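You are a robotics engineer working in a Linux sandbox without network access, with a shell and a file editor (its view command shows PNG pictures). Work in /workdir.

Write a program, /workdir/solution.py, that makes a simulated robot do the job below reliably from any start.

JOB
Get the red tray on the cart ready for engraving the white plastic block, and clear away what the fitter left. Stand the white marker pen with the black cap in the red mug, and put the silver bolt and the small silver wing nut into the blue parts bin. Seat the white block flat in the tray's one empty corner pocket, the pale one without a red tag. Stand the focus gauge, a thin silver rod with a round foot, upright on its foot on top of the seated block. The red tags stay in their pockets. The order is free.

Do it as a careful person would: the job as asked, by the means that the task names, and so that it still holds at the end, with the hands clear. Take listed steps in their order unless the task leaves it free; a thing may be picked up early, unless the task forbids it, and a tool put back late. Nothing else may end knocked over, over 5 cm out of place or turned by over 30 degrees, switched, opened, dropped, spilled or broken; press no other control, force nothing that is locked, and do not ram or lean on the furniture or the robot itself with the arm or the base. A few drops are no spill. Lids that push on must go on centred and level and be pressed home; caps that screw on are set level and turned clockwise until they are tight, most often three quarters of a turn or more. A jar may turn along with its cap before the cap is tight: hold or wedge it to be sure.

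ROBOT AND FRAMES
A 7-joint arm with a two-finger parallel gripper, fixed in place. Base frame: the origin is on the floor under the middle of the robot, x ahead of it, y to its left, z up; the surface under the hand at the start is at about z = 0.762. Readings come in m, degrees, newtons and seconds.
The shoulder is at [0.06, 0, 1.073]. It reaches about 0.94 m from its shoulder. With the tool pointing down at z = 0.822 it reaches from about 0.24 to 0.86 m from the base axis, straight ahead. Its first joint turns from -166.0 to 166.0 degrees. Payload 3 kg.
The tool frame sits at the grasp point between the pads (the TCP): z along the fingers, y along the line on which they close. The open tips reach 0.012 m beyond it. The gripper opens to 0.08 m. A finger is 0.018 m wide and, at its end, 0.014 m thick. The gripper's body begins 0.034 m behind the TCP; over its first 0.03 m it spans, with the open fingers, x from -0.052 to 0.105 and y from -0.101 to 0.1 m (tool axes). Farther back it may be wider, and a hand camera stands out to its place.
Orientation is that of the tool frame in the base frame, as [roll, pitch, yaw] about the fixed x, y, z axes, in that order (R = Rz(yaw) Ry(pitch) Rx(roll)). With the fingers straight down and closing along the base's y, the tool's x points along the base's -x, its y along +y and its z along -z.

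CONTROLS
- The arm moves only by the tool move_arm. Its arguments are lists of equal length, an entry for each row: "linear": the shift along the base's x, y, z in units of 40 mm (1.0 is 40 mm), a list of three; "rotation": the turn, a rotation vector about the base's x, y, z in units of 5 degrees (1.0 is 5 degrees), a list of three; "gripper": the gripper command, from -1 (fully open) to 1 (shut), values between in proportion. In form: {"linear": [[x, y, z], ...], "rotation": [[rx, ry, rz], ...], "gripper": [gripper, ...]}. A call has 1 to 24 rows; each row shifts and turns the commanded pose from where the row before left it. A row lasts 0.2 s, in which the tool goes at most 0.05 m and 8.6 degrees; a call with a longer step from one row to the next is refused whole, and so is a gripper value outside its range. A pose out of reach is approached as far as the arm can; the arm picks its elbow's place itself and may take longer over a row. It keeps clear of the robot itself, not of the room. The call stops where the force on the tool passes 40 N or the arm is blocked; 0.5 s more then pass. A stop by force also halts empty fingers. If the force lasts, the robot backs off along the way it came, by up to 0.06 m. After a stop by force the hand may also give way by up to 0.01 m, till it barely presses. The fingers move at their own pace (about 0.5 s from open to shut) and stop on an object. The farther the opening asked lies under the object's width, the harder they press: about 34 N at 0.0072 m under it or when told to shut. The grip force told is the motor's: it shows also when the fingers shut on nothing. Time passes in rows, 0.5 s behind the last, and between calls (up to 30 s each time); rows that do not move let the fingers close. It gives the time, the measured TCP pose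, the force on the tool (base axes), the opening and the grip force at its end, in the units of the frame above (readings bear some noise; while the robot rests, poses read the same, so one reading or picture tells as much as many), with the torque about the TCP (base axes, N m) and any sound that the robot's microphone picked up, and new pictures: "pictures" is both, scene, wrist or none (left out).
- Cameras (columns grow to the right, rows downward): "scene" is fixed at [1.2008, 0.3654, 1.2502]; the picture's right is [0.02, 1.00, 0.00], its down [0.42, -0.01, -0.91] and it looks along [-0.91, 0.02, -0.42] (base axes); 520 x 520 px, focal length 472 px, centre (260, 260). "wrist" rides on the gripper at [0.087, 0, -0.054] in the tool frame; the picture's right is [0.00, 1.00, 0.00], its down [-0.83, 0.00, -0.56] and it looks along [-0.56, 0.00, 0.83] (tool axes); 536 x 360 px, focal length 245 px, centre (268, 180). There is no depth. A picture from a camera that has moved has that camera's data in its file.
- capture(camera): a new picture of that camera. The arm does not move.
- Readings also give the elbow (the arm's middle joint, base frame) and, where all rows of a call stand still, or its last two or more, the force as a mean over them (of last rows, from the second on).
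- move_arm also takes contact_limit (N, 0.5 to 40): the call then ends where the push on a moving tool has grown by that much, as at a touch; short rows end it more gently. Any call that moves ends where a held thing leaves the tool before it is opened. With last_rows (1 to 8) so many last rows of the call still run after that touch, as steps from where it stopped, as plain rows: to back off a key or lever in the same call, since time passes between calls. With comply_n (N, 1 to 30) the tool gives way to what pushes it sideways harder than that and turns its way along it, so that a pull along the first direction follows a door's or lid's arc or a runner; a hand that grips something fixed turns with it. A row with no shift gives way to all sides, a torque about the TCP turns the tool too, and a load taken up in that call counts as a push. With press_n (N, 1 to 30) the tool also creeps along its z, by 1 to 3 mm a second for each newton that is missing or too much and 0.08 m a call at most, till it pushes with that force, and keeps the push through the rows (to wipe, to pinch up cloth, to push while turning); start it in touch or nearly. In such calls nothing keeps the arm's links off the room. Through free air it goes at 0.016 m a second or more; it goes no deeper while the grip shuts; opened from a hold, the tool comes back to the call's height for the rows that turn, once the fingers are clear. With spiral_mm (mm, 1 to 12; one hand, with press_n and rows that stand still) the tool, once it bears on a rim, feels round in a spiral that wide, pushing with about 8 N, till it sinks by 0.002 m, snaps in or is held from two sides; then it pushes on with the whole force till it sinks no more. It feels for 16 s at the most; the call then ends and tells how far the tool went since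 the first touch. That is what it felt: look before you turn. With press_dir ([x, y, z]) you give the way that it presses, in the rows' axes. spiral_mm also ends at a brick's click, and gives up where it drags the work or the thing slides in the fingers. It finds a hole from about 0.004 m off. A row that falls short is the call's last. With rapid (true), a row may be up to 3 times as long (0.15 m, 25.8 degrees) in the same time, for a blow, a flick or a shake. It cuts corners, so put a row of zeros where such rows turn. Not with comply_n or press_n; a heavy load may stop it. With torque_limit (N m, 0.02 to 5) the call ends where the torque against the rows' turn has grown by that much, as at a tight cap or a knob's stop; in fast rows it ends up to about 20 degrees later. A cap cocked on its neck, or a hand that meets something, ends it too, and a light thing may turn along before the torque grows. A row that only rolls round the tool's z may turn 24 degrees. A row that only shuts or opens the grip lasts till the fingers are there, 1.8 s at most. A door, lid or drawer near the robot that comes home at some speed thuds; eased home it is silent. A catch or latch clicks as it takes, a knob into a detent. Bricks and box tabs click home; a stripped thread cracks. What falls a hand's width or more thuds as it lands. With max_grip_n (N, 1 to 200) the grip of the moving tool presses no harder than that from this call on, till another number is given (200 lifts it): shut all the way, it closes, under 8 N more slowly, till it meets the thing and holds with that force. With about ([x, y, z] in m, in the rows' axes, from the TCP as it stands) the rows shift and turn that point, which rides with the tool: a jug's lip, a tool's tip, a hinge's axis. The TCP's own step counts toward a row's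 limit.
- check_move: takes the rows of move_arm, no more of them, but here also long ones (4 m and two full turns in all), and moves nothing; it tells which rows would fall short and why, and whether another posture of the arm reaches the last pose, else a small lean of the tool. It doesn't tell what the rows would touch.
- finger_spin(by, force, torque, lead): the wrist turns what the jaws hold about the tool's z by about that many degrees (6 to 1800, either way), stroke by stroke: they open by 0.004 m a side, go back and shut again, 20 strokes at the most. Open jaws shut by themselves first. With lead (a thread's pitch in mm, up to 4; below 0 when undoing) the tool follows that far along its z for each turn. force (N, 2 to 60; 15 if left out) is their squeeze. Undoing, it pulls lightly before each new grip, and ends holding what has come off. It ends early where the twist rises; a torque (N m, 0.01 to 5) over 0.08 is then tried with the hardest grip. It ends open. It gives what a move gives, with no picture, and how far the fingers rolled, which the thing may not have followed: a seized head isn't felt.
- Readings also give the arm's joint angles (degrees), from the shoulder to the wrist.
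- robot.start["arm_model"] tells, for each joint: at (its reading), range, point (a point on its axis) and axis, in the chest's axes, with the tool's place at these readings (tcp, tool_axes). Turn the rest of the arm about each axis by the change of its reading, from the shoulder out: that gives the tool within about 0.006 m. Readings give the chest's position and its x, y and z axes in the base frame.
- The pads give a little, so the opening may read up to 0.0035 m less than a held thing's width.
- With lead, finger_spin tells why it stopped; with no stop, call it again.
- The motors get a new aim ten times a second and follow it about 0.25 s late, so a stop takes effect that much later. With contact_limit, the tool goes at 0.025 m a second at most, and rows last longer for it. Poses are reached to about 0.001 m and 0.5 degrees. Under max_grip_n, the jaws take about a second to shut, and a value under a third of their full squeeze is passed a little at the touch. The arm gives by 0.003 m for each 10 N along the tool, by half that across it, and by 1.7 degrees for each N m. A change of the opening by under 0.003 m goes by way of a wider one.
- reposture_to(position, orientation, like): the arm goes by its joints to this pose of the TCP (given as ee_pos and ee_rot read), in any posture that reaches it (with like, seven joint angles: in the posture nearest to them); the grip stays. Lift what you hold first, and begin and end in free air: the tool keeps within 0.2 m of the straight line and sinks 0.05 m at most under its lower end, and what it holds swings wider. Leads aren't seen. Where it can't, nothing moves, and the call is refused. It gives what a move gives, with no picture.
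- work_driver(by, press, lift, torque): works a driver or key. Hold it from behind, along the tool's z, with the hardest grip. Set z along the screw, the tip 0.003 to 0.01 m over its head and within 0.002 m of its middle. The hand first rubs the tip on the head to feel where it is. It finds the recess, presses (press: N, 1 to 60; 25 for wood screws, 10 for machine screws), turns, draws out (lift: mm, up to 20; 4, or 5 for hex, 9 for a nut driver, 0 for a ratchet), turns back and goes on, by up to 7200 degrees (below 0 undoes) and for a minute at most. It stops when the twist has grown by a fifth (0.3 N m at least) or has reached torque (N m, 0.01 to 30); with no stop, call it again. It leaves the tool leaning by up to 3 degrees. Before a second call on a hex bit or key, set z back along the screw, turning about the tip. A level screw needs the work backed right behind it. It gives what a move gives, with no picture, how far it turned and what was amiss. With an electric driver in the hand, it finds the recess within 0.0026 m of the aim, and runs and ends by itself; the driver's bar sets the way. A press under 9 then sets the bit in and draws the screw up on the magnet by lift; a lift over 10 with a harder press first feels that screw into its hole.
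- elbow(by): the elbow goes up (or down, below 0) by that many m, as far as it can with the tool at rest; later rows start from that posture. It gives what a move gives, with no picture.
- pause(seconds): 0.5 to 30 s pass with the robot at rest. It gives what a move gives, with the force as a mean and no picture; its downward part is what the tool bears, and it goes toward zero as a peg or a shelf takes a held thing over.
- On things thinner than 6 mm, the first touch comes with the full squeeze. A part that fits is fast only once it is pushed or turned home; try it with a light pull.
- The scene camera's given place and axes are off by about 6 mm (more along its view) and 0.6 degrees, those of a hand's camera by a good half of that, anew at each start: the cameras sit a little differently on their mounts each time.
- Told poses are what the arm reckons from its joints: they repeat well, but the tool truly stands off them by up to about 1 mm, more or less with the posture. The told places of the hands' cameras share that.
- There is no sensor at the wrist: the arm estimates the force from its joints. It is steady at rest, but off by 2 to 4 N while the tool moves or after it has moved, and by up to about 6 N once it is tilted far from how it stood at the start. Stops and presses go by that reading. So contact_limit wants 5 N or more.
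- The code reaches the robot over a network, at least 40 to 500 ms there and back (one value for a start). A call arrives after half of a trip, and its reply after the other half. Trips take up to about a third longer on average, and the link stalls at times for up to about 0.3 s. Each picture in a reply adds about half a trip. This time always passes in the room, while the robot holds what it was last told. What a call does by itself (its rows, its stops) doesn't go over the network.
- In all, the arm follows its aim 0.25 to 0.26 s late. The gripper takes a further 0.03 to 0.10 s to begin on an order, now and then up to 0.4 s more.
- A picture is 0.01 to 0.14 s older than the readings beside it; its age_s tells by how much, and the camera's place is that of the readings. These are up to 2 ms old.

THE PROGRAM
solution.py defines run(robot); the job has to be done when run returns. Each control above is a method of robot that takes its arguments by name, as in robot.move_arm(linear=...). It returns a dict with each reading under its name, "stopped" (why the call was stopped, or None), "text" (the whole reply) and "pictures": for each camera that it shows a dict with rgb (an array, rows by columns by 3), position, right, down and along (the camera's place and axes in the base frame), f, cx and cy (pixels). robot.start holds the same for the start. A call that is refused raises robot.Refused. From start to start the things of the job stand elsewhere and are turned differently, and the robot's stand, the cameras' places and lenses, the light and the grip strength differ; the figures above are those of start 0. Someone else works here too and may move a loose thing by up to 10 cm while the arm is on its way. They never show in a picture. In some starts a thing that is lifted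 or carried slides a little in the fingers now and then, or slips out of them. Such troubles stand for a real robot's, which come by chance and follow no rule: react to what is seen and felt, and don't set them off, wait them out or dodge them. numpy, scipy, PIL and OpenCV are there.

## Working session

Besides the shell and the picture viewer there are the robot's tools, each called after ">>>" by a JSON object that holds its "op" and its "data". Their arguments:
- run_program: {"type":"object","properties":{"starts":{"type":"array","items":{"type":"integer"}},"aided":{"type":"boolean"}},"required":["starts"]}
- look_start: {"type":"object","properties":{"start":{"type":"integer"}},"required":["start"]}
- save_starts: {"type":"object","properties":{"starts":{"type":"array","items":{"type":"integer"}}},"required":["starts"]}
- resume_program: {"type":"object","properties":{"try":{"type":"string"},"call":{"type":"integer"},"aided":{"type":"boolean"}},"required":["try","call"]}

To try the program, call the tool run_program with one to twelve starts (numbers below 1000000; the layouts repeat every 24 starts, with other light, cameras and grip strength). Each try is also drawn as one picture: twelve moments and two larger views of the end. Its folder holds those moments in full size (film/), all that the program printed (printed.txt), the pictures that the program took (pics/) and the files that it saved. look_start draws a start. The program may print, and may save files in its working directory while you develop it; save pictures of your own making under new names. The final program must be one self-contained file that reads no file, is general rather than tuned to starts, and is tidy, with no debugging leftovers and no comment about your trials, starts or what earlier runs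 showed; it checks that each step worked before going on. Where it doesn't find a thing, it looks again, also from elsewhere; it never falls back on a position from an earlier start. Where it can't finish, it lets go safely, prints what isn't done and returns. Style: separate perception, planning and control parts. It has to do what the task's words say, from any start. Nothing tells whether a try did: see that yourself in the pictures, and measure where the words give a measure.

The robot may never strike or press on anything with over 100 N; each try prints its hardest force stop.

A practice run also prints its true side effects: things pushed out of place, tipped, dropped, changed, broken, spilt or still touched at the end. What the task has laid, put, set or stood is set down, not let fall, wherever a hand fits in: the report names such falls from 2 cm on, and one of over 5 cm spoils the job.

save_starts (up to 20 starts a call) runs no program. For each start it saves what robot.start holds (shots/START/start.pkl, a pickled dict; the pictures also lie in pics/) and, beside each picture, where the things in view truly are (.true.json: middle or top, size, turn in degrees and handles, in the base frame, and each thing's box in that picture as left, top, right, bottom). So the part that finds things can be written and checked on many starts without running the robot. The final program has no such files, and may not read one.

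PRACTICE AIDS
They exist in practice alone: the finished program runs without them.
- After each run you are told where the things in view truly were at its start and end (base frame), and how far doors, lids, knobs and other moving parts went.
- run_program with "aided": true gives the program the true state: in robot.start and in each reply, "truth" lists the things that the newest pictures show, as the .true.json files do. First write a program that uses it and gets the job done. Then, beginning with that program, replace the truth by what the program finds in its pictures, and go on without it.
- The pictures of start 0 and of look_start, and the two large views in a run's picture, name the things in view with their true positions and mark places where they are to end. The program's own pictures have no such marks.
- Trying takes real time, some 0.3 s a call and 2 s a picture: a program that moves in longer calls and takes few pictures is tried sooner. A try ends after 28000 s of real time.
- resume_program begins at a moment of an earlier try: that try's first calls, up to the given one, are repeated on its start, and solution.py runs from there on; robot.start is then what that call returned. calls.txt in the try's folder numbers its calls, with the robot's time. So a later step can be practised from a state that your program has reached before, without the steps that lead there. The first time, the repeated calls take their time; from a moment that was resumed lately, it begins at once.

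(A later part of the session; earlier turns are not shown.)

>>> {"op": "run_program", "data": {"starts": [0,1,4,6,9,10], "aided": true}}

```text
start 0: the program ran to its end; ended at 1218 s after 985 calls; force stops 0; side effects: bolt was dropped, not set down; bolt was let fall 7 cm into its place; picture: runs/020_start0/film.png
truly, at the start (base frame, m): marker pen middle [0.367, 0.562, 0.778], turned -45.0 degrees; red mug middle [0.016, 0.56, 0.811], turned 24.0 degrees; bolt middle [0.621, 0.566, 0.778], turned -45.0 degrees; parts bin middle [0.446, 0.1, 0.824], turned 33.0 degrees; wing nut middle [0.486, 0.705, 0.779], turned -45.0 degrees; white plastic block middle [0.361, 0.298, 0.769], turned 43.0 degrees; red tray corner pocket top [0.54, 0.445, 0.766], turned -42.0 degrees; focus gauge middle [0.213, 0.308, 0.798], turned -21.0 degrees; nut middle [0.455, 0.17, 0.77], turned 171.0 degrees; nut middle [0.431, 0.153, 0.77], turned 132.0 degrees; nut middle [0.405, 0.135, 0.77], turned 143.0 degrees; nut middle [0.421, 0.111, 0.77], turned 138.0 degrees; nut middle [0.382, 0.118, 0.77], turned 154.0 degrees; red tag blank middle [0.478, 0.499, 0.768], turned -42.0 degrees; nut middle [0.395, 0.092, 0.77], turned 171.0 degrees; red tag blank middle [0.576, 0.486, 0.768], turned -42.0 degrees
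truly, at the end (base frame, m): marker pen middle [0.367, 0.562, 0.778], turned -45.0 degrees; red mug middle [0.016, 0.56, 0.811], turned 24.0 degrees; bolt middle [0.736, 0.309, 0.778], turned 167.0 degrees; parts bin middle [0.446, 0.1, 0.824], turned 33.0 degrees; wing nut middle [0.438, 0.027, 0.772], turned 103.0 degrees; white plastic block middle [0.361, 0.298, 0.769], turned 43.0 degrees; red tray corner pocket top [0.54, 0.445, 0.766], turned -42.0 degrees; focus gauge middle [0.213, 0.308, 0.798], turned -21.0 degrees; nut middle [0.421, 0.111, 0.77], turned 138.0 degrees; nut middle [0.395, 0.092, 0.77], turned 171.0 degrees; nut middle [0.431, 0.153, 0.77], turned 132.0 degrees; nut middle [0.405, 0.135, 0.77], turned 143.0 degrees; nut middle [0.455, 0.17, 0.77], turned 171.0 degrees; nut middle [0.382, 0.118, 0.77], turned 154.0 degrees; nut middle [0.411, 0.181, 0.77], turned 137.0 degrees; nut middle [0.384, 0.163, 0.77], turned 127.0 degrees
pocket [ 1.  -0.2 -0.1] <bolt 0.41 e2><nut 0.43 e1>
PICK bolt w9 o31 c0.9 p10 g8.3 
DROP bolt h9 t260 
<bolt 0.26 e25><bolt 0.21 e25><bolt 0.20 e252><bolt 0.20 e217><bolt 0.23 e12><bolt 0.23 e11><bolt 0.18 e270><bolt 0.18 e227><bolt 0.15 e348><bolt 0.25 e226><bolt 0.22 e225><bolt 0.26 e283><bolt 0.14 e320><bolt 0.12 e391 t89><bolt 0.15 e455><bolt 0.12 e540><bolt 0.21 e422 t13><bolt 0.25 e421><bolt 0.24 e420><bolt 0.03 e521><bolt 0.24 e451><bolt 0.22 e419><bolt 0.19 e469><bolt 0.14 e535><bolt 0.16 e620><bolt 0.05 e788><bolt 0.18 e777><bolt 0.08 e811>the bolt was not found

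PICK nut w37 o59 c0.3 p-10 g36.5 
DROP nut h17 t844 
<nut none><nut 0.14 e424 t50><nut 0.47 e2 t111><nut 0.39 e2 t111>
PICK nut w37 o59 c0.8 p0 g36.5 
DROP nut h12 t985 
<nut 0.36 e2 t111><nut 0.43 e2 t111>
PICK nut w37 o59 c0.1 p0 g36.5 
DROP nut h6 t1080 
<nut 0.23 e3 t104><nut 0.30 e1 t90>[gap 1]
PICK nut w12 o39 c4.5 p0 g12.0 <nut 0.29 e1 t90>Not done: bolt
pics 167 cpu 95 MB 356

start 1: the program ran to its end; ended at 972 s after 807 calls; force stops 0; side effects: none; picture: runs/020_start1/film.png
truly, at the start (base frame, m): marker pen middle [0.332, 0.597, 0.778], turned -45.0 degrees; red mug middle [0.081, 0.668, 0.811], turned 41.0 degrees; bolt middle [0.586, 0.601, 0.778], turned -45.0 degrees; parts bin middle [0.556, 0.185, 0.824], turned 87.0 degrees; wing nut middle [0.451, 0.74, 0.779], turned -45.0 degrees; white plastic block middle [0.221, 0.345, 0.769], turned -50.0 degrees; red tray corner pocket top [0.504, 0.48, 0.766], turned -42.0 degrees; focus gauge middle [0.414, 0.397, 0.798], turned 124.0 degrees; nut middle [0.503, 0.144, 0.77], turned -152.0 degrees; nut middle [0.503, 0.172, 0.77], turned -163.0 degrees; nut middle [0.504, 0.204, 0.77], turned -174.0 degrees; nut middle [0.532, 0.14, 0.77], turned -135.0 degrees; nut middle [0.532, 0.171, 0.77], turned -168.0 degrees; nut middle [0.504, 0.234, 0.77], turned -135.0 degrees
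truly, at the end (base frame, m): marker pen middle [0.332, 0.597, 0.778], turned -45.0 degrees; red mug middle [0.081, 0.668, 0.811], turned 41.0 degrees; bolt middle [0.617, 0.113, 0.771], turned 161.0 degrees; parts bin middle [0.586, 0.164, 0.824], turned 86.0 degrees; wing nut middle [0.614, 0.13, 0.776], turned -24.0 degrees; white plastic block middle [0.221, 0.345, 0.769], turned -50.0 degrees; red tray corner pocket top [0.504, 0.48, 0.766], turned -41.0 degrees; focus gauge middle [0.414, 0.397, 0.798], turned 124.0 degrees; nut middle [0.561, 0.119, 0.77], turned -136.0 degrees; nut middle [0.562, 0.15, 0.77], turned -169.0 degrees; nut middle [0.532, 0.123, 0.77], turned -153.0 degrees; nut middle [0.533, 0.152, 0.77], turned -164.0 degrees; nut middle [0.534, 0.184, 0.77], turned -175.0 degrees; nut middle [0.501, 0.125, 0.77], turned -150.0 degrees; nut middle [0.535, 0.213, 0.77], turned -136.0 degrees; nut middle [0.498, 0.153, 0.77], turned -180.0 degrees
pocket [ 0.7 -1.   0.2] <bolt 0.44 e1><nut 0.53 e1>
PICK bolt w9 o31 c0.9 p10 g8.8 
DROP bolt h10 t256 
<bolt 0.34 e3><bolt 0.32 e4>
PICK bolt w9 o31 c0.8 p10 g8.8 
DROP bolt h13 t333 
<bolt 0.44 e3><bolt 0.46 e3>
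PICK bolt w9 o31 c1.1 p18 g8.8 
DROP bolt h8 t408 
<bolt 0.27 e1><bolt 0.32 e1>[gap 0]
PICK bolt w57 o67 c4.5 p0 g56.3 <bolt 0.36 e4>
PICK nut w37 o59 c0.5 p18 g36.7 
DROP nut h9 t543 
<nut 0.43 e2 t111><nut 0.39 e2 t111>
PICK nut w12 o34 c3.3 p18 g8.0 
DROP nut h9 t626 
<nut 0.40 e2 t111>
PICK nut w37 o62 c4.2 p18 g7.0 the fingers missed the nut
<nut 0.32 e3 t87>
PICK nut w12 o39 c5.8 p18 g0.0 the fingers missed the nut
<nut 0.39 e2 t111><nut 0.44 e2 t111>
ROOM nut g3.2 (feel 15.0 False went 37 left 1)True !!MOVED bin 37mm!!<nut 0.44 e2 t111>
PICK nut w37 o59 c0.9 p-10 g8.4 the fingers missed the nut
<nut 0.29 e1 t50>
PICK nut w13 o45 c5.1 p25 g14.0 
DROP nut h19 t875 
<nut 0.46 e1>
PICK nut w37 o59 c0.3 p0 g36.7 <nut 0.48 e1>All done.
pics 129 cpu 172 MB 356

start 4: the program ran to its end; ended at 769 s after 673 calls; force stops 0; side effects: none; picture: runs/020_start4/film.png
truly, at the start (base frame, m): marker pen middle [0.607, 0.137, 0.778], turned -90.0 degrees; red mug middle [0.466, 0.255, 0.811], turned -8.0 degrees; bolt middle [0.789, -0.039, 0.778], turned -90.0 degrees; parts bin middle [0.42, -0.48, 0.824], turned 108.0 degrees; wing nut middle [0.792, 0.155, 0.779], turned -90.0 degrees; white plastic block middle [0.526, 0.027, 0.769], turned -1.0 degrees; red tray corner pocket top [0.646, -0.067, 0.766], turned -87.0 degrees; focus gauge middle [0.327, -0.136, 0.798], turned 107.0 degrees
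truly, at the end (base frame, m): marker pen middle [0.607, 0.137, 0.778], turned -90.0 degrees; red mug middle [0.466, 0.255, 0.811], turned -8.0 degrees; bolt middle [0.492, -0.494, 0.771], turned -68.0 degrees; parts bin middle [0.42, -0.48, 0.824], turned 108.0 degrees; wing nut middle [0.464, -0.49, 0.776], turned -17.0 degrees; white plastic block middle [0.526, 0.027, 0.769], turned -1.0 degrees; red tray corner pocket top [0.646, -0.067, 0.766], turned -87.0 degrees; focus gauge middle [0.327, -0.136, 0.798], turned 107.0 degrees; nut middle [0.403, -0.502, 0.77], turned -148.0 degrees; nut middle [0.414, -0.531, 0.77], turned -114.0 degrees; nut middle [0.375, -0.511, 0.77], turned -142.0 degrees; nut middle [0.385, -0.538, 0.77], turned -132.0 degrees; nut middle [0.364, -0.481, 0.77], turned -153.0 degrees; nut middle [0.354, -0.453, 0.77], turned -114.0 degrees; nut middle [0.355, -0.548, 0.77], turned -128.0 degrees; nut middle [0.342, -0.523, 0.77], turned -158.0 degrees
pocket [-0.1 -0.2  0.2] <bolt 0.35 e1><nut 0.35 e1>
PICK bolt w9 o31 c0.1 p10 g8.6 
DROP bolt h8 t240 
<bolt 0.40 e1>[gap 21]
PICK bolt w9 o31 c0.2 p10 g8.4 
DROP bolt h13 t305 
<bolt 0.35 e2><bolt 0.34 e2>
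PICK bolt w9 o31 c2.0 p18 g8.6 
DROP bolt h11 t389 
<bolt 0.30 e3><bolt 0.43 e3>
PICK bolt w9 o31 c0.8 p10 g8.6 <bolt 0.32 e4>
PICK nut w37 o59 c0.2 p0 g36.7 
DROP nut h8 t530 
<nut 0.39 e1>
ROOM nut False 
PICK nut w37 o59 c0.1 p0 g36.5 
DROP nut h9 t594 
<nut 0.45 e2 t111>
ROOM nut False 
PICK nut w37 o59 c0.2 p0 g36.5 
DROP nut h14 t652 
<nut 0.37 e2 t111><nut 0.39 e2 t111>
ROOM nut False 
PICK nut w37 o59 c1.2 p0 g36.5 <nut 0.40 e1>All done.
pics 102 cpu 85 MB 356

start 6: the program ran to its end; ended at 892 s after 756 calls; force stops 0; side effects: none; picture: runs/020_start6/film.png
truly, at the start (base frame, m): marker pen middle [0.657, 0.088, 0.778], turned -90.0 degrees; red mug middle [0.382, 0.265, 0.811], turned 159.0 degrees; bolt middle [0.839, -0.089, 0.778], turned -90.0 degrees; parts bin middle [0.391, -0.392, 0.824], turned 162.0 degrees; wing nut middle [0.842, 0.105, 0.779], turned -90.0 degrees; white plastic block middle [0.478, -0.207, 0.769], turned -86.0 degrees; red tray corner pocket top [0.696, -0.117, 0.766], turned -87.0 degrees; focus gauge middle [0.323, 0.027, 0.798], turned 27.0 degrees; nut middle [0.398, -0.419, 0.77], turned -94.0 degrees; nut middle [0.429, -0.427, 0.77], turned -60.0 degrees; nut middle [0.331, -0.429, 0.77], turned -60.0 degrees; nut middle [0.359, -0.437, 0.77], turned -99.0 degrees
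truly, at the end (base frame, m): marker pen middle [0.657, 0.087, 0.778], turned -90.0 degrees; red mug middle [0.382, 0.265, 0.811], turned 159.0 degrees; bolt middle [0.394, -0.306, 0.772], turned -57.0 degrees; parts bin middle [0.391, -0.392, 0.824], turned 162.0 degrees; wing nut middle [0.376, -0.35, 0.776], turned -88.0 degrees; white plastic block middle [0.478, -0.207, 0.769], turned -86.0 degrees; red tray corner pocket top [0.696, -0.117, 0.766], turned -86.0 degrees; focus gauge middle [0.323, 0.027, 0.798], turned 27.0 degrees; nut middle [0.398, -0.419, 0.77], turned -94.0 degrees; nut middle [0.429, -0.427, 0.77], turned -60.0 degrees; nut middle [0.39, -0.446, 0.77], turned -88.0 degrees; nut middle [0.417, -0.454, 0.77], turned -78.0 degrees; nut middle [0.359, -0.437, 0.77], turned -99.0 degrees; nut middle [0.331, -0.429, 0.77], turned -60.0 degrees; nut middle [0.38, -0.48, 0.77], turned -104.0 degrees; nut middle [0.407, -0.484, 0.77], turned -75.0 degrees
pocket [ 0.1 -0.8  0.1] <bolt 0.45 e1><nut 0.41 e1>
PICK bolt w9 o31 c0.8 p10 g8.5 
DROP bolt h16 t233 
<bolt 0.30 e2><bolt 0.29 e2>
PICK bolt w9 o31 c0.9 p10 g8.8 
DROP bolt h7 t311 
<bolt 0.43 e2><bolt 0.42 e2>[gap 4]
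ROOM bolt g0.0 g0.0 (feel 15.0 False went 94 left 1)g0.0 True <bolt 0.45 e2>[gap 24]
PICK bolt w9 o31 c0.8 p10 g8.8 
DROP bolt h8 t440 
<bolt 0.45 e2>[gap 9]
PICK bolt w9 o19 c1.2 p10 g8.8 <bolt 0.30 e3>
PICK nut w37 o59 c0.6 p0 g36.7 
DROP nut h11 t577 
<nut 0.39 e1><nut 0.40 e1>
PICK nut w37 o59 c2.8 p40 g37.0 
DROP nut h9 t664 
<nut 0.38 e1><nut 0.41 e1>
PICK nut w37 o59 c0.2 p0 g36.7 
DROP nut h6 t750 
<nut 0.28 e1 t90><nut 0.30 e1 t90>[gap 14]
ROOM nut g0.0 g0.0 (feel 15.0 False went 78 left 1)g0.0 True <nut 0.42 e2 t111>[gap 23]
PICK nut w37 o59 c0.0 p0 g36.5 <nut 0.45 e1>All done.
pics 114 cpu 96 MB 361

start 9: the program ran to its end; ended at 1206 s after 894 calls; force stops 0; side effects: none; picture: runs/020_start9/film.png
truly, at the start (base frame, m): marker pen middle [0.527, -0.403, 0.778], turned -135.0 degrees; red mug middle [0.485, -0.083, 0.811], turned -42.0 degrees; bolt middle [0.531, -0.656, 0.778], turned -135.0 degrees; parts bin middle [0.094, -0.647, 0.824], turned 138.0 degrees; wing nut middle [0.67, -0.521, 0.779], turned -135.0 degrees; white plastic block middle [0.218, -0.513, 0.769], turned 110.0 degrees; red tray corner pocket top [0.41, -0.575, 0.766], turned -131.0 degrees; focus gauge middle [0.289, -0.278, 0.798], turned 102.0 degrees
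truly, at the end (base frame, m): marker pen middle [0.527, -0.403, 0.778], turned -135.0 degrees; red mug middle [0.485, -0.083, 0.811], turned -42.0 degrees; bolt middle [0.103, -0.578, 0.773], turned 148.0 degrees; parts bin middle [0.094, -0.647, 0.824], turned 138.0 degrees; wing nut middle [0.078, -0.582, 0.774], turned 37.0 degrees; white plastic block middle [0.218, -0.513, 0.769], turned 110.0 degrees; red tray corner pocket top [0.41, -0.575, 0.766], turned -131.0 degrees; focus gauge middle [0.289, -0.278, 0.798], turned 102.0 degrees; nut middle [0.09, -0.674, 0.77], turned -118.0 degrees; nut middle [0.024, -0.655, 0.77], turned -84.0 degrees; nut middle [0.114, -0.695, 0.77], turned -84.0 degrees; nut middle [0.046, -0.675, 0.77], turned -123.0 degrees; nut middle [0.07, -0.696, 0.77], turned -113.0 degrees; nut middle [0.092, -0.714, 0.77], turned -102.0 degrees; nut middle [0.0, -0.679, 0.77], turned -131.0 degrees; nut middle [0.023, -0.701, 0.77], turned -119.0 degrees
pocket [-0.8  0.5  0.1] <bolt 0.46 e1><nut 0.53 e1>
PICK bolt w9 o31 c0.7 p-10 g8.6 
DROP bolt h11 t289 
<bolt 0.32 e2><bolt 0.42 e2>
PICK bolt w9 o31 c0.8 p10 g8.8 
DROP bolt h20 t391 
<bolt 0.45 e3><bolt 0.31 e4>
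PICK bolt w9 o31 c3.7 p47 g8.8 
DROP bolt h17 t496 
<bolt 0.10 e138><bolt 0.16 e288><bolt 0.31 e3><bolt 0.33 e5>
PICK bolt w9 o31 c0.3 p10 g8.8 (open 8.8>0.0 in row 9:)the bolt slipped out of the fingers
<bolt 0.29 e2><bolt 0.35 e2>
PICK bolt w9 o31 c0.9 p10 g8.6 <bolt 0.32 e2>
PICK nut w37 o59 c0.8 p-10 g37.0 (open 37.0>0.0 in row 21)the nut slipped out of the fingers
<nut 0.40 e1 t90><nut 0.36 e1 t90>
PICK nut w37 o59 c1.1 p-10 g36.8 
DROP nut h12 t890 
<nut 0.15 e111 t50><nut 0.18 e112 t50><nut 0.18 e205 t90><nut 0.14 e252 t69><nut 0.35 e1 t102><nut 0.38 e2 t111>
PICK nut w12 o34 c4.1 p-25 g8.2 
DROP nut h17 t1070 
<nut 0.52 e1><nut 0.41 e1>
PICK nut w37 o59 c0.1 p0 g37.0 <nut 0.22 e1 t88>All done.
pics 140 cpu 104 MB 348

start 10: the program ran to its end; ended at 1098 s after 946 calls; force stops 0; side effects: none; picture: runs/020_start10/film.png
truly, at the start (base frame, m): marker pen middle [0.657, 0.138, 0.778], turned -90.0 degrees; red mug middle [0.396, 0.308, 0.811], turned 92.0 degrees; bolt middle [0.839, -0.039, 0.778], turned -90.0 degrees; parts bin middle [0.532, -0.322, 0.824], turned -176.0 degrees; wing nut middle [0.842, 0.155, 0.779], turned -90.0 degrees; white plastic block middle [0.507, 0.038, 0.769], turned -111.0 degrees; red tray corner pocket top [0.696, -0.067, 0.766], turned -87.0 degrees; focus gauge middle [0.436, 0.016, 0.798], turned -40.0 degrees
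truly, at the end (base frame, m): marker pen middle [0.657, 0.138, 0.778], turned -90.0 degrees; red mug middle [0.396, 0.308, 0.811], turned 92.0 degrees; bolt middle [0.472, -0.271, 0.772], turned 6.0 degrees; parts bin middle [0.494, -0.324, 0.824], turned -176.0 degrees; wing nut middle [0.455, -0.322, 0.771], turned -147.0 degrees; white plastic block middle [0.507, 0.038, 0.769], turned -111.0 degrees; red tray corner pocket top [0.696, -0.067, 0.766], turned -86.0 degrees; focus gauge middle [0.436, 0.016, 0.798], turned -40.0 degrees; nut middle [0.511, -0.346, 0.77], turned -72.0 degrees; nut middle [0.542, -0.343, 0.77], turned -38.0 degrees; nut middle [0.513, -0.375, 0.77], turned -67.0 degrees; nut middle [0.481, -0.378, 0.77], turned -77.0 degrees; nut middle [0.542, -0.372, 0.77], turned -56.0 degrees; nut middle [0.452, -0.381, 0.77], turned -38.0 degrees; nut middle [0.517, -0.41, 0.77], turned -82.0 degrees; nut middle [0.484, -0.412, 0.77], turned -72.0 degrees
pocket [-1.  -0.7  0.1] <bolt 0.41 e1><nut 0.47 e1>
PICK bolt w9 o31 c0.5 p10 g8.7 (open 8.7>0.0 in row 9:)the bolt slipped out of the fingers
<bolt 0.43 e3>
PICK bolt w9 o31 c1.0 p25 g8.4 (open 8.4>0.0 in row 11)the bolt slipped out of the fingers
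<bolt 0.47 e3><bolt 0.44 e3>[gap 13]
PICK bolt w57 o67 c5.9 p40 g56.1 (open 56.1>0.0 in row 4:)the bolt slipped out of the fingers
<bolt 0.38 e3>[gap 18]
PICK bolt w9 o49 c4.8 p25 g8.7 
DROP bolt h18 t436 
<bolt 0.14 e217><bolt 0.13 e316><bolt 0.19 e167><bolt 0.14 e203><bolt 0.45 e3>
PICK bolt w9 o31 c0.7 p10 g8.7 <bolt 0.35 e3>
PICK nut w37 o59 c0.7 p0 g36.6 
DROP nut h14 t609 
<nut 0.18 e270 t69><nut 0.17 e287 t69><nut 0.22 e294 t73><nut 0.17 e287 t69><nut 0.16 e292 t90><nut 0.15 e298 t50><nut 0.17 e472 t50><nut 0.15 e434 t69><nut 0.45 e1 t90><nut 0.39 e2 t90>
PICK nut w37 o59 c1.8 p0 g36.9 
DROP nut h10 t822 
<nut 0.39 e1><nut 0.31 e1>[gap 32]
ROOM nut g3.0 (feel 15.0 False went 37 left 1)True !!MOVED bin 38mm!!<nut 0.45 e2>[gap 33]
PICK nut w13 o40 c4.5 p-18 g12.6 (open 12.6>0.0 in row 24)the nut slipped out of the fingers
<nut 0.37 e2 t111><nut 0.36 e2 t111>
PICK nut w12 o34 c3.3 p0 g12.3 <nut 0.40 e2 t111>All done.
pics 155 cpu 222 MB 351
```

```bash
cd /workdir/dev; wc -l src/*.py; cat build.sh; cat src/0_head.py
```

```text
  206 src/0_head.py
  177 src/1a_shapes.py
  326 src/1b_view.py
  177 src/1c_scene.py
  442 src/2_plan.py
  139 src/3_control.py
  345 src/4_job.py
 1812 total
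cd /workdir/dev
cat src/*.py > final.py
if [ "$1" = final ]; then cp final.py ../solution.py; else cat pre.py final.py wrap.py $1 > ../solution.py; fi
cd ..; python -c "import solution; print('ok', len(open('solution.py').readlines()))"; python -m pyflakes dev/final.py 2>/dev/null
"""Clears the red tray, seats the white block in it and stands the focus gauge on the block.

The parts, in order: geometry, perception, planning, control, and the job that joins them.
Lengths are in metres and angles in degrees. Poses are in the base frame unless said otherwise.
"""
from contextlib import contextmanager
from copy import copy
from dataclasses import dataclass, replace
from functools import cache
from itertools import chain, count, cycle, islice, product

import cv2
import numpy as np
from scipy.ndimage import map_coordinates
from scipy.spatial.transform import Rotation

HOMES = dict(bolt="bin", nut="bin", pen="mug", block="tray", gauge="block")


class Trouble(Exception):
    """A step could not be planned or did not work."""


# ======================================================================================
# Geometry
# ======================================================================================

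X, Y, Z = np.eye(3)
NONE = np.zeros(3)

CART_Z = 0.762
PLATE_SIZE = (0.23, 0.23, 0.0165)
TRAY_SIZE = (0.345, 0.2575, 0.007)
POCKET_SIZE = (0.0775, 0.0495, 0.003)
CORNER_POCKET = (0.124, 0.094)
BLOCK_SIZE = (0.072, 0.044, 0.015)
BIN_SIZE = (0.148, 0.233, 0.125)
BIN_FRONT_HEIGHT, BIN_FLOOR, BIN_LEDGE = 0.064, 0.004, 0.101
MUG_RADIUS, MUG_BORE, MUG_HEIGHT, MUG_FLOOR = 0.038, 0.034, 0.097, 0.009
PEN_LENGTH, PEN_RADIUS = 0.135, 0.009
FOOT_RADIUS, FOOT_HEIGHT = 0.013, 0.005
ROD_RADIUS, ROD_LENGTH, ROD_LEAN = 0.0027, 0.045, 5.3
TAB_SIZE = (0.0115, 0.007, 0.022)


def turn(axis, degrees):
    """The rotation matrix for a turn about an axis; several angles give several matrices."""
    return Rotation.from_rotvec(np.multiply.outer(degrees, axis), degrees=True).as_matrix()


def wrap(degrees):
    return (degrees + 180.0) % 360.0 - 180.0


def heading(vector):
    return np.degrees(np.arctan2(vector[1], vector[0]))


def unit(vectors):
    return vectors / np.maximum(np.linalg.norm(vectors, axis=-1, keepdims=True), 1e-12)


def angle_between(a, b):
    return np.degrees(np.arccos(np.clip(a @ b, -1, 1)))


def distinct(points, apart):
    """The points without those that lie near an earlier one."""
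    return [p for i, p in enumerate(points) if all(np.linalg.norm(p - other) > apart for other in points[:i])]


class Pose:
    """A rigid placement that takes a point x to R x + p."""

    def __init__(self, p=(0.0, 0.0, 0.0), R=np.eye(3)):
        self.p = np.array(p, float)
        self.R = np.array(R, float)

    def __matmul__(self, other):
        return Pose(self.apply(other.p), self.R @ other.R)

    def apply(self, points):
        return np.asarray(points) @ self.R.T + self.p

    def local(self, points):
        return (np.asarray(points) - self.p) @ self.R

    def inverse(self):
        return Pose(-self.p @ self.R, self.R.T)

    def raised(self, height):
        return Pose(self.p + height * Z, self.R)

    def distance(self, other):
        return float(np.linalg.norm(self.p - other.p))

    def angle(self, other):
        return float(np.degrees(Rotation.from_matrix(self.R.T @ other.R).magnitude()))


def hand_turn(yaw, pitch=0.0, roll=0.0):
    """Fingers down and the camera facing the heading yaw; pitch raises the camera's side."""
    return turn(Z, yaw) @ turn(X, roll) @ np.diag([-1.0, 1.0, -1.0]) @ turn(Y, pitch)


class Box:
    def __init__(self, centre, size, R=np.eye(3)):
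        self.pose, self.half = Pose(centre, R), np.array(size) / 2

    def distance(self, points):
        beyond = np.abs(self.pose.local(points)) - self.half
        return np.linalg.norm(np.maximum(beyond, 0), axis=-1) + np.minimum(beyond.max(-1), 0)

    def surface(self, step):
        ticks = [np.linspace(-h, h, int(np.ceil(2 * h / step)) + 1) for h in self.half]
        grid = np.array(list(product(*ticks)))
        return self.pose.apply(grid[np.isclose(np.abs(grid), self.half).any(1)])


class Tube:
    """A cylinder about the z axis, solid unless it has a bore."""

    def __init__(self, radius, low, high, bore=None):
        self.radius, self.low, self.high, self.bore = radius, low, high, bore

    def distance(self, points):
        r = np.hypot(points[..., 0], points[..., 1])
        side = r - self.radius if self.bore is None else np.maximum(r - self.radius, self.bore - r)
        end = np.maximum(points[..., 2] - self.high, self.low - points[..., 2])
        return np.hypot(np.maximum(side, 0), np.maximum(end, 0)) + np.minimum(np.maximum(side, end), 0)

    def surface(self, step):
        angles = np.linspace(0, 2 * np.pi, int(np.ceil(2 * np.pi * self.radius / step)), endpoint=False)
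        heights = np.linspace(self.low, self.high, int(np.ceil((self.high - self.low) / step)) + 1)
        return np.array([(self.radius * np.cos(a), self.radius * np.sin(a), z) for a in angles for z in heights])


# The gauge's rod leans a little on its foot, and ends in a flat tab.
ROD = Pose(FOOT_HEIGHT * Z, turn(Y, -ROD_LEAN))
TAB = ROD @ Pose((ROD_LENGTH + TAB_SIZE[2] / 2) * Z)

# Block, pen and bolt have their origins in their middles, the others under their feet.
SOLIDS = {
    "bin": [Box((side * 0.0725, 0, 0.0625), (0.005, BIN_SIZE[1], BIN_SIZE[2])) for side in (-1, 1)] + [
        Box((0, 0.113, 0.0625), (BIN_SIZE[0], 0.007, BIN_SIZE[2])),
        Box((0, 0.108, 0.115), (BIN_SIZE[0], 0.017, 0.020)),
        Box((0, -0.114, BIN_FRONT_HEIGHT / 2), (BIN_SIZE[0], 0.010, BIN_FRONT_HEIGHT)),
        Box((0, 0, 0.006), (0.14, 0.22, 0.012))],
    "mug": [Tube(MUG_RADIUS, 0, MUG_HEIGHT, MUG_BORE), Box((0.057, 0, 0.052), (0.040, 0.012, 0.074))],
    "block": [Box(NONE, BLOCK_SIZE)],
    "gauge": [Tube(FOOT_RADIUS, 0, FOOT_HEIGHT), Box(ROD.apply(0.034 * Z), (*TAB_SIZE[:2], 0.066), ROD.R)],
    "pen": [Box(NONE, (PEN_LENGTH, 2 * PEN_RADIUS, 2 * PEN_RADIUS))],
    "bolt": [Box(NONE, (0.058, 0.010, 0.010)), Box((-0.0255, 0, 0), (0.007, 0.019, 0.017))],
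    "nut": [Tube(0.007, 0, 0.009), Box((0, 0, 0.013), (0.038, 0.004, 0.012))],
}

# The ways each thing can rest on a level floor, the usual one first.
LEVEL = Pose()
RESTS = {
    "tray": [LEVEL], "plate": [LEVEL], "bin": [LEVEL], "mug": [LEVEL],
    "block": [Pose(BLOCK_SIZE[2] / 2 * Z)],
    "gauge": [LEVEL] + [Pose((0, side * 0.036, 0.013), turn(X, side * 98)) for side in (1, -1)],
    "pen": [Pose(PEN_RADIUS * Z)],
    "bolt": [Pose(0.007 * Z, turn(Y, 4)), Pose(0.029 * Z, turn(Y, -90))],
    "nut": [LEVEL] + [Pose((-0.008, 0, height), turn(Y, lean) @ turn(Z, twist)) for lean, twist, height in (
        (111, 90, 0.010), (90, 90, 0.0065), (69, 45, 0.007), (69, -45, 0.007), (50, 30, 0.0045), (50, -30, 0.0045))],
}
PEN_IN_MUG = [Pose(turn(X, lean)[2] @ (0, PEN_RADIUS, PEN_LENGTH / 2) * Z, turn(X, lean) @ turn(Y, end * 90))
              for lean in (14, 22, 30) for end in (1, -1)]

# The hand without its fingers, in the tool frame: palm, side box, camera with stalk, and wrist.
HAND_SOLIDS = [
    Box((0, 0, -0.047), (0.050, 0.203, 0.026)),
    Box((0, 0, -0.084), (0.064, 0.204, 0.048)),
    Box((0, 0.008, -0.120), (0.072, 0.190, 0.024)),
    Box((0, -0.045, -0.135), (0.072, 0.090, 0.040)),
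    Box((-0.041, 0, -0.067), (0.022, 0.032, 0.046)),
    Box((0.097, 0, -0.070), (0.026, 0.026, 0.026), turn(Y, -34)),
    Box((0.058, 0, -0.086), (0.066, 0.012, 0.012), turn(Y, -22)),
    Tube(0.045, -0.25, -0.10),
]
FINGER_TIP, FINGER_WIDTH, FINGER_THICKNESS = 0.012, 0.018, 0.015
MAX_OPENING = 0.08
CAMERA_IN_TOOL = Pose((0.087, 0, -0.054), turn(Y, -34.3) @ turn(Z, 90))


def finger_solids(opening):
    """Both fingers at an opening, in the tool frame."""
    return [Box((0, side * (opening / 2 + y), z), size) for side in (-1, 1) for y, z, size in (
        (FINGER_THICKNESS / 2, 0.0, (FINGER_WIDTH, FINGER_THICKNESS, 2 * FINGER_TIP)),
        (0.0160, -0.024, (0.022, 0.020, 0.024)))]


def knuckles(opening):
    """Where the fingers join the palm, in the tool frame."""
    return [Box((0, side * (opening / 2 + 0.02), -0.04), (0.03, 0.035, 0.02)) for side in (-1, 1)]


def surface(solids, step):
    return np.vstack([solid.surface(step) for solid in solids])


@cache
def closing_fingers(opening, width):
    """Points on both fingers on their way from an opening to a thing's width, in the tool frame."""
    return surface(finger_solids(opening) + finger_solids(width), 0.005)
```

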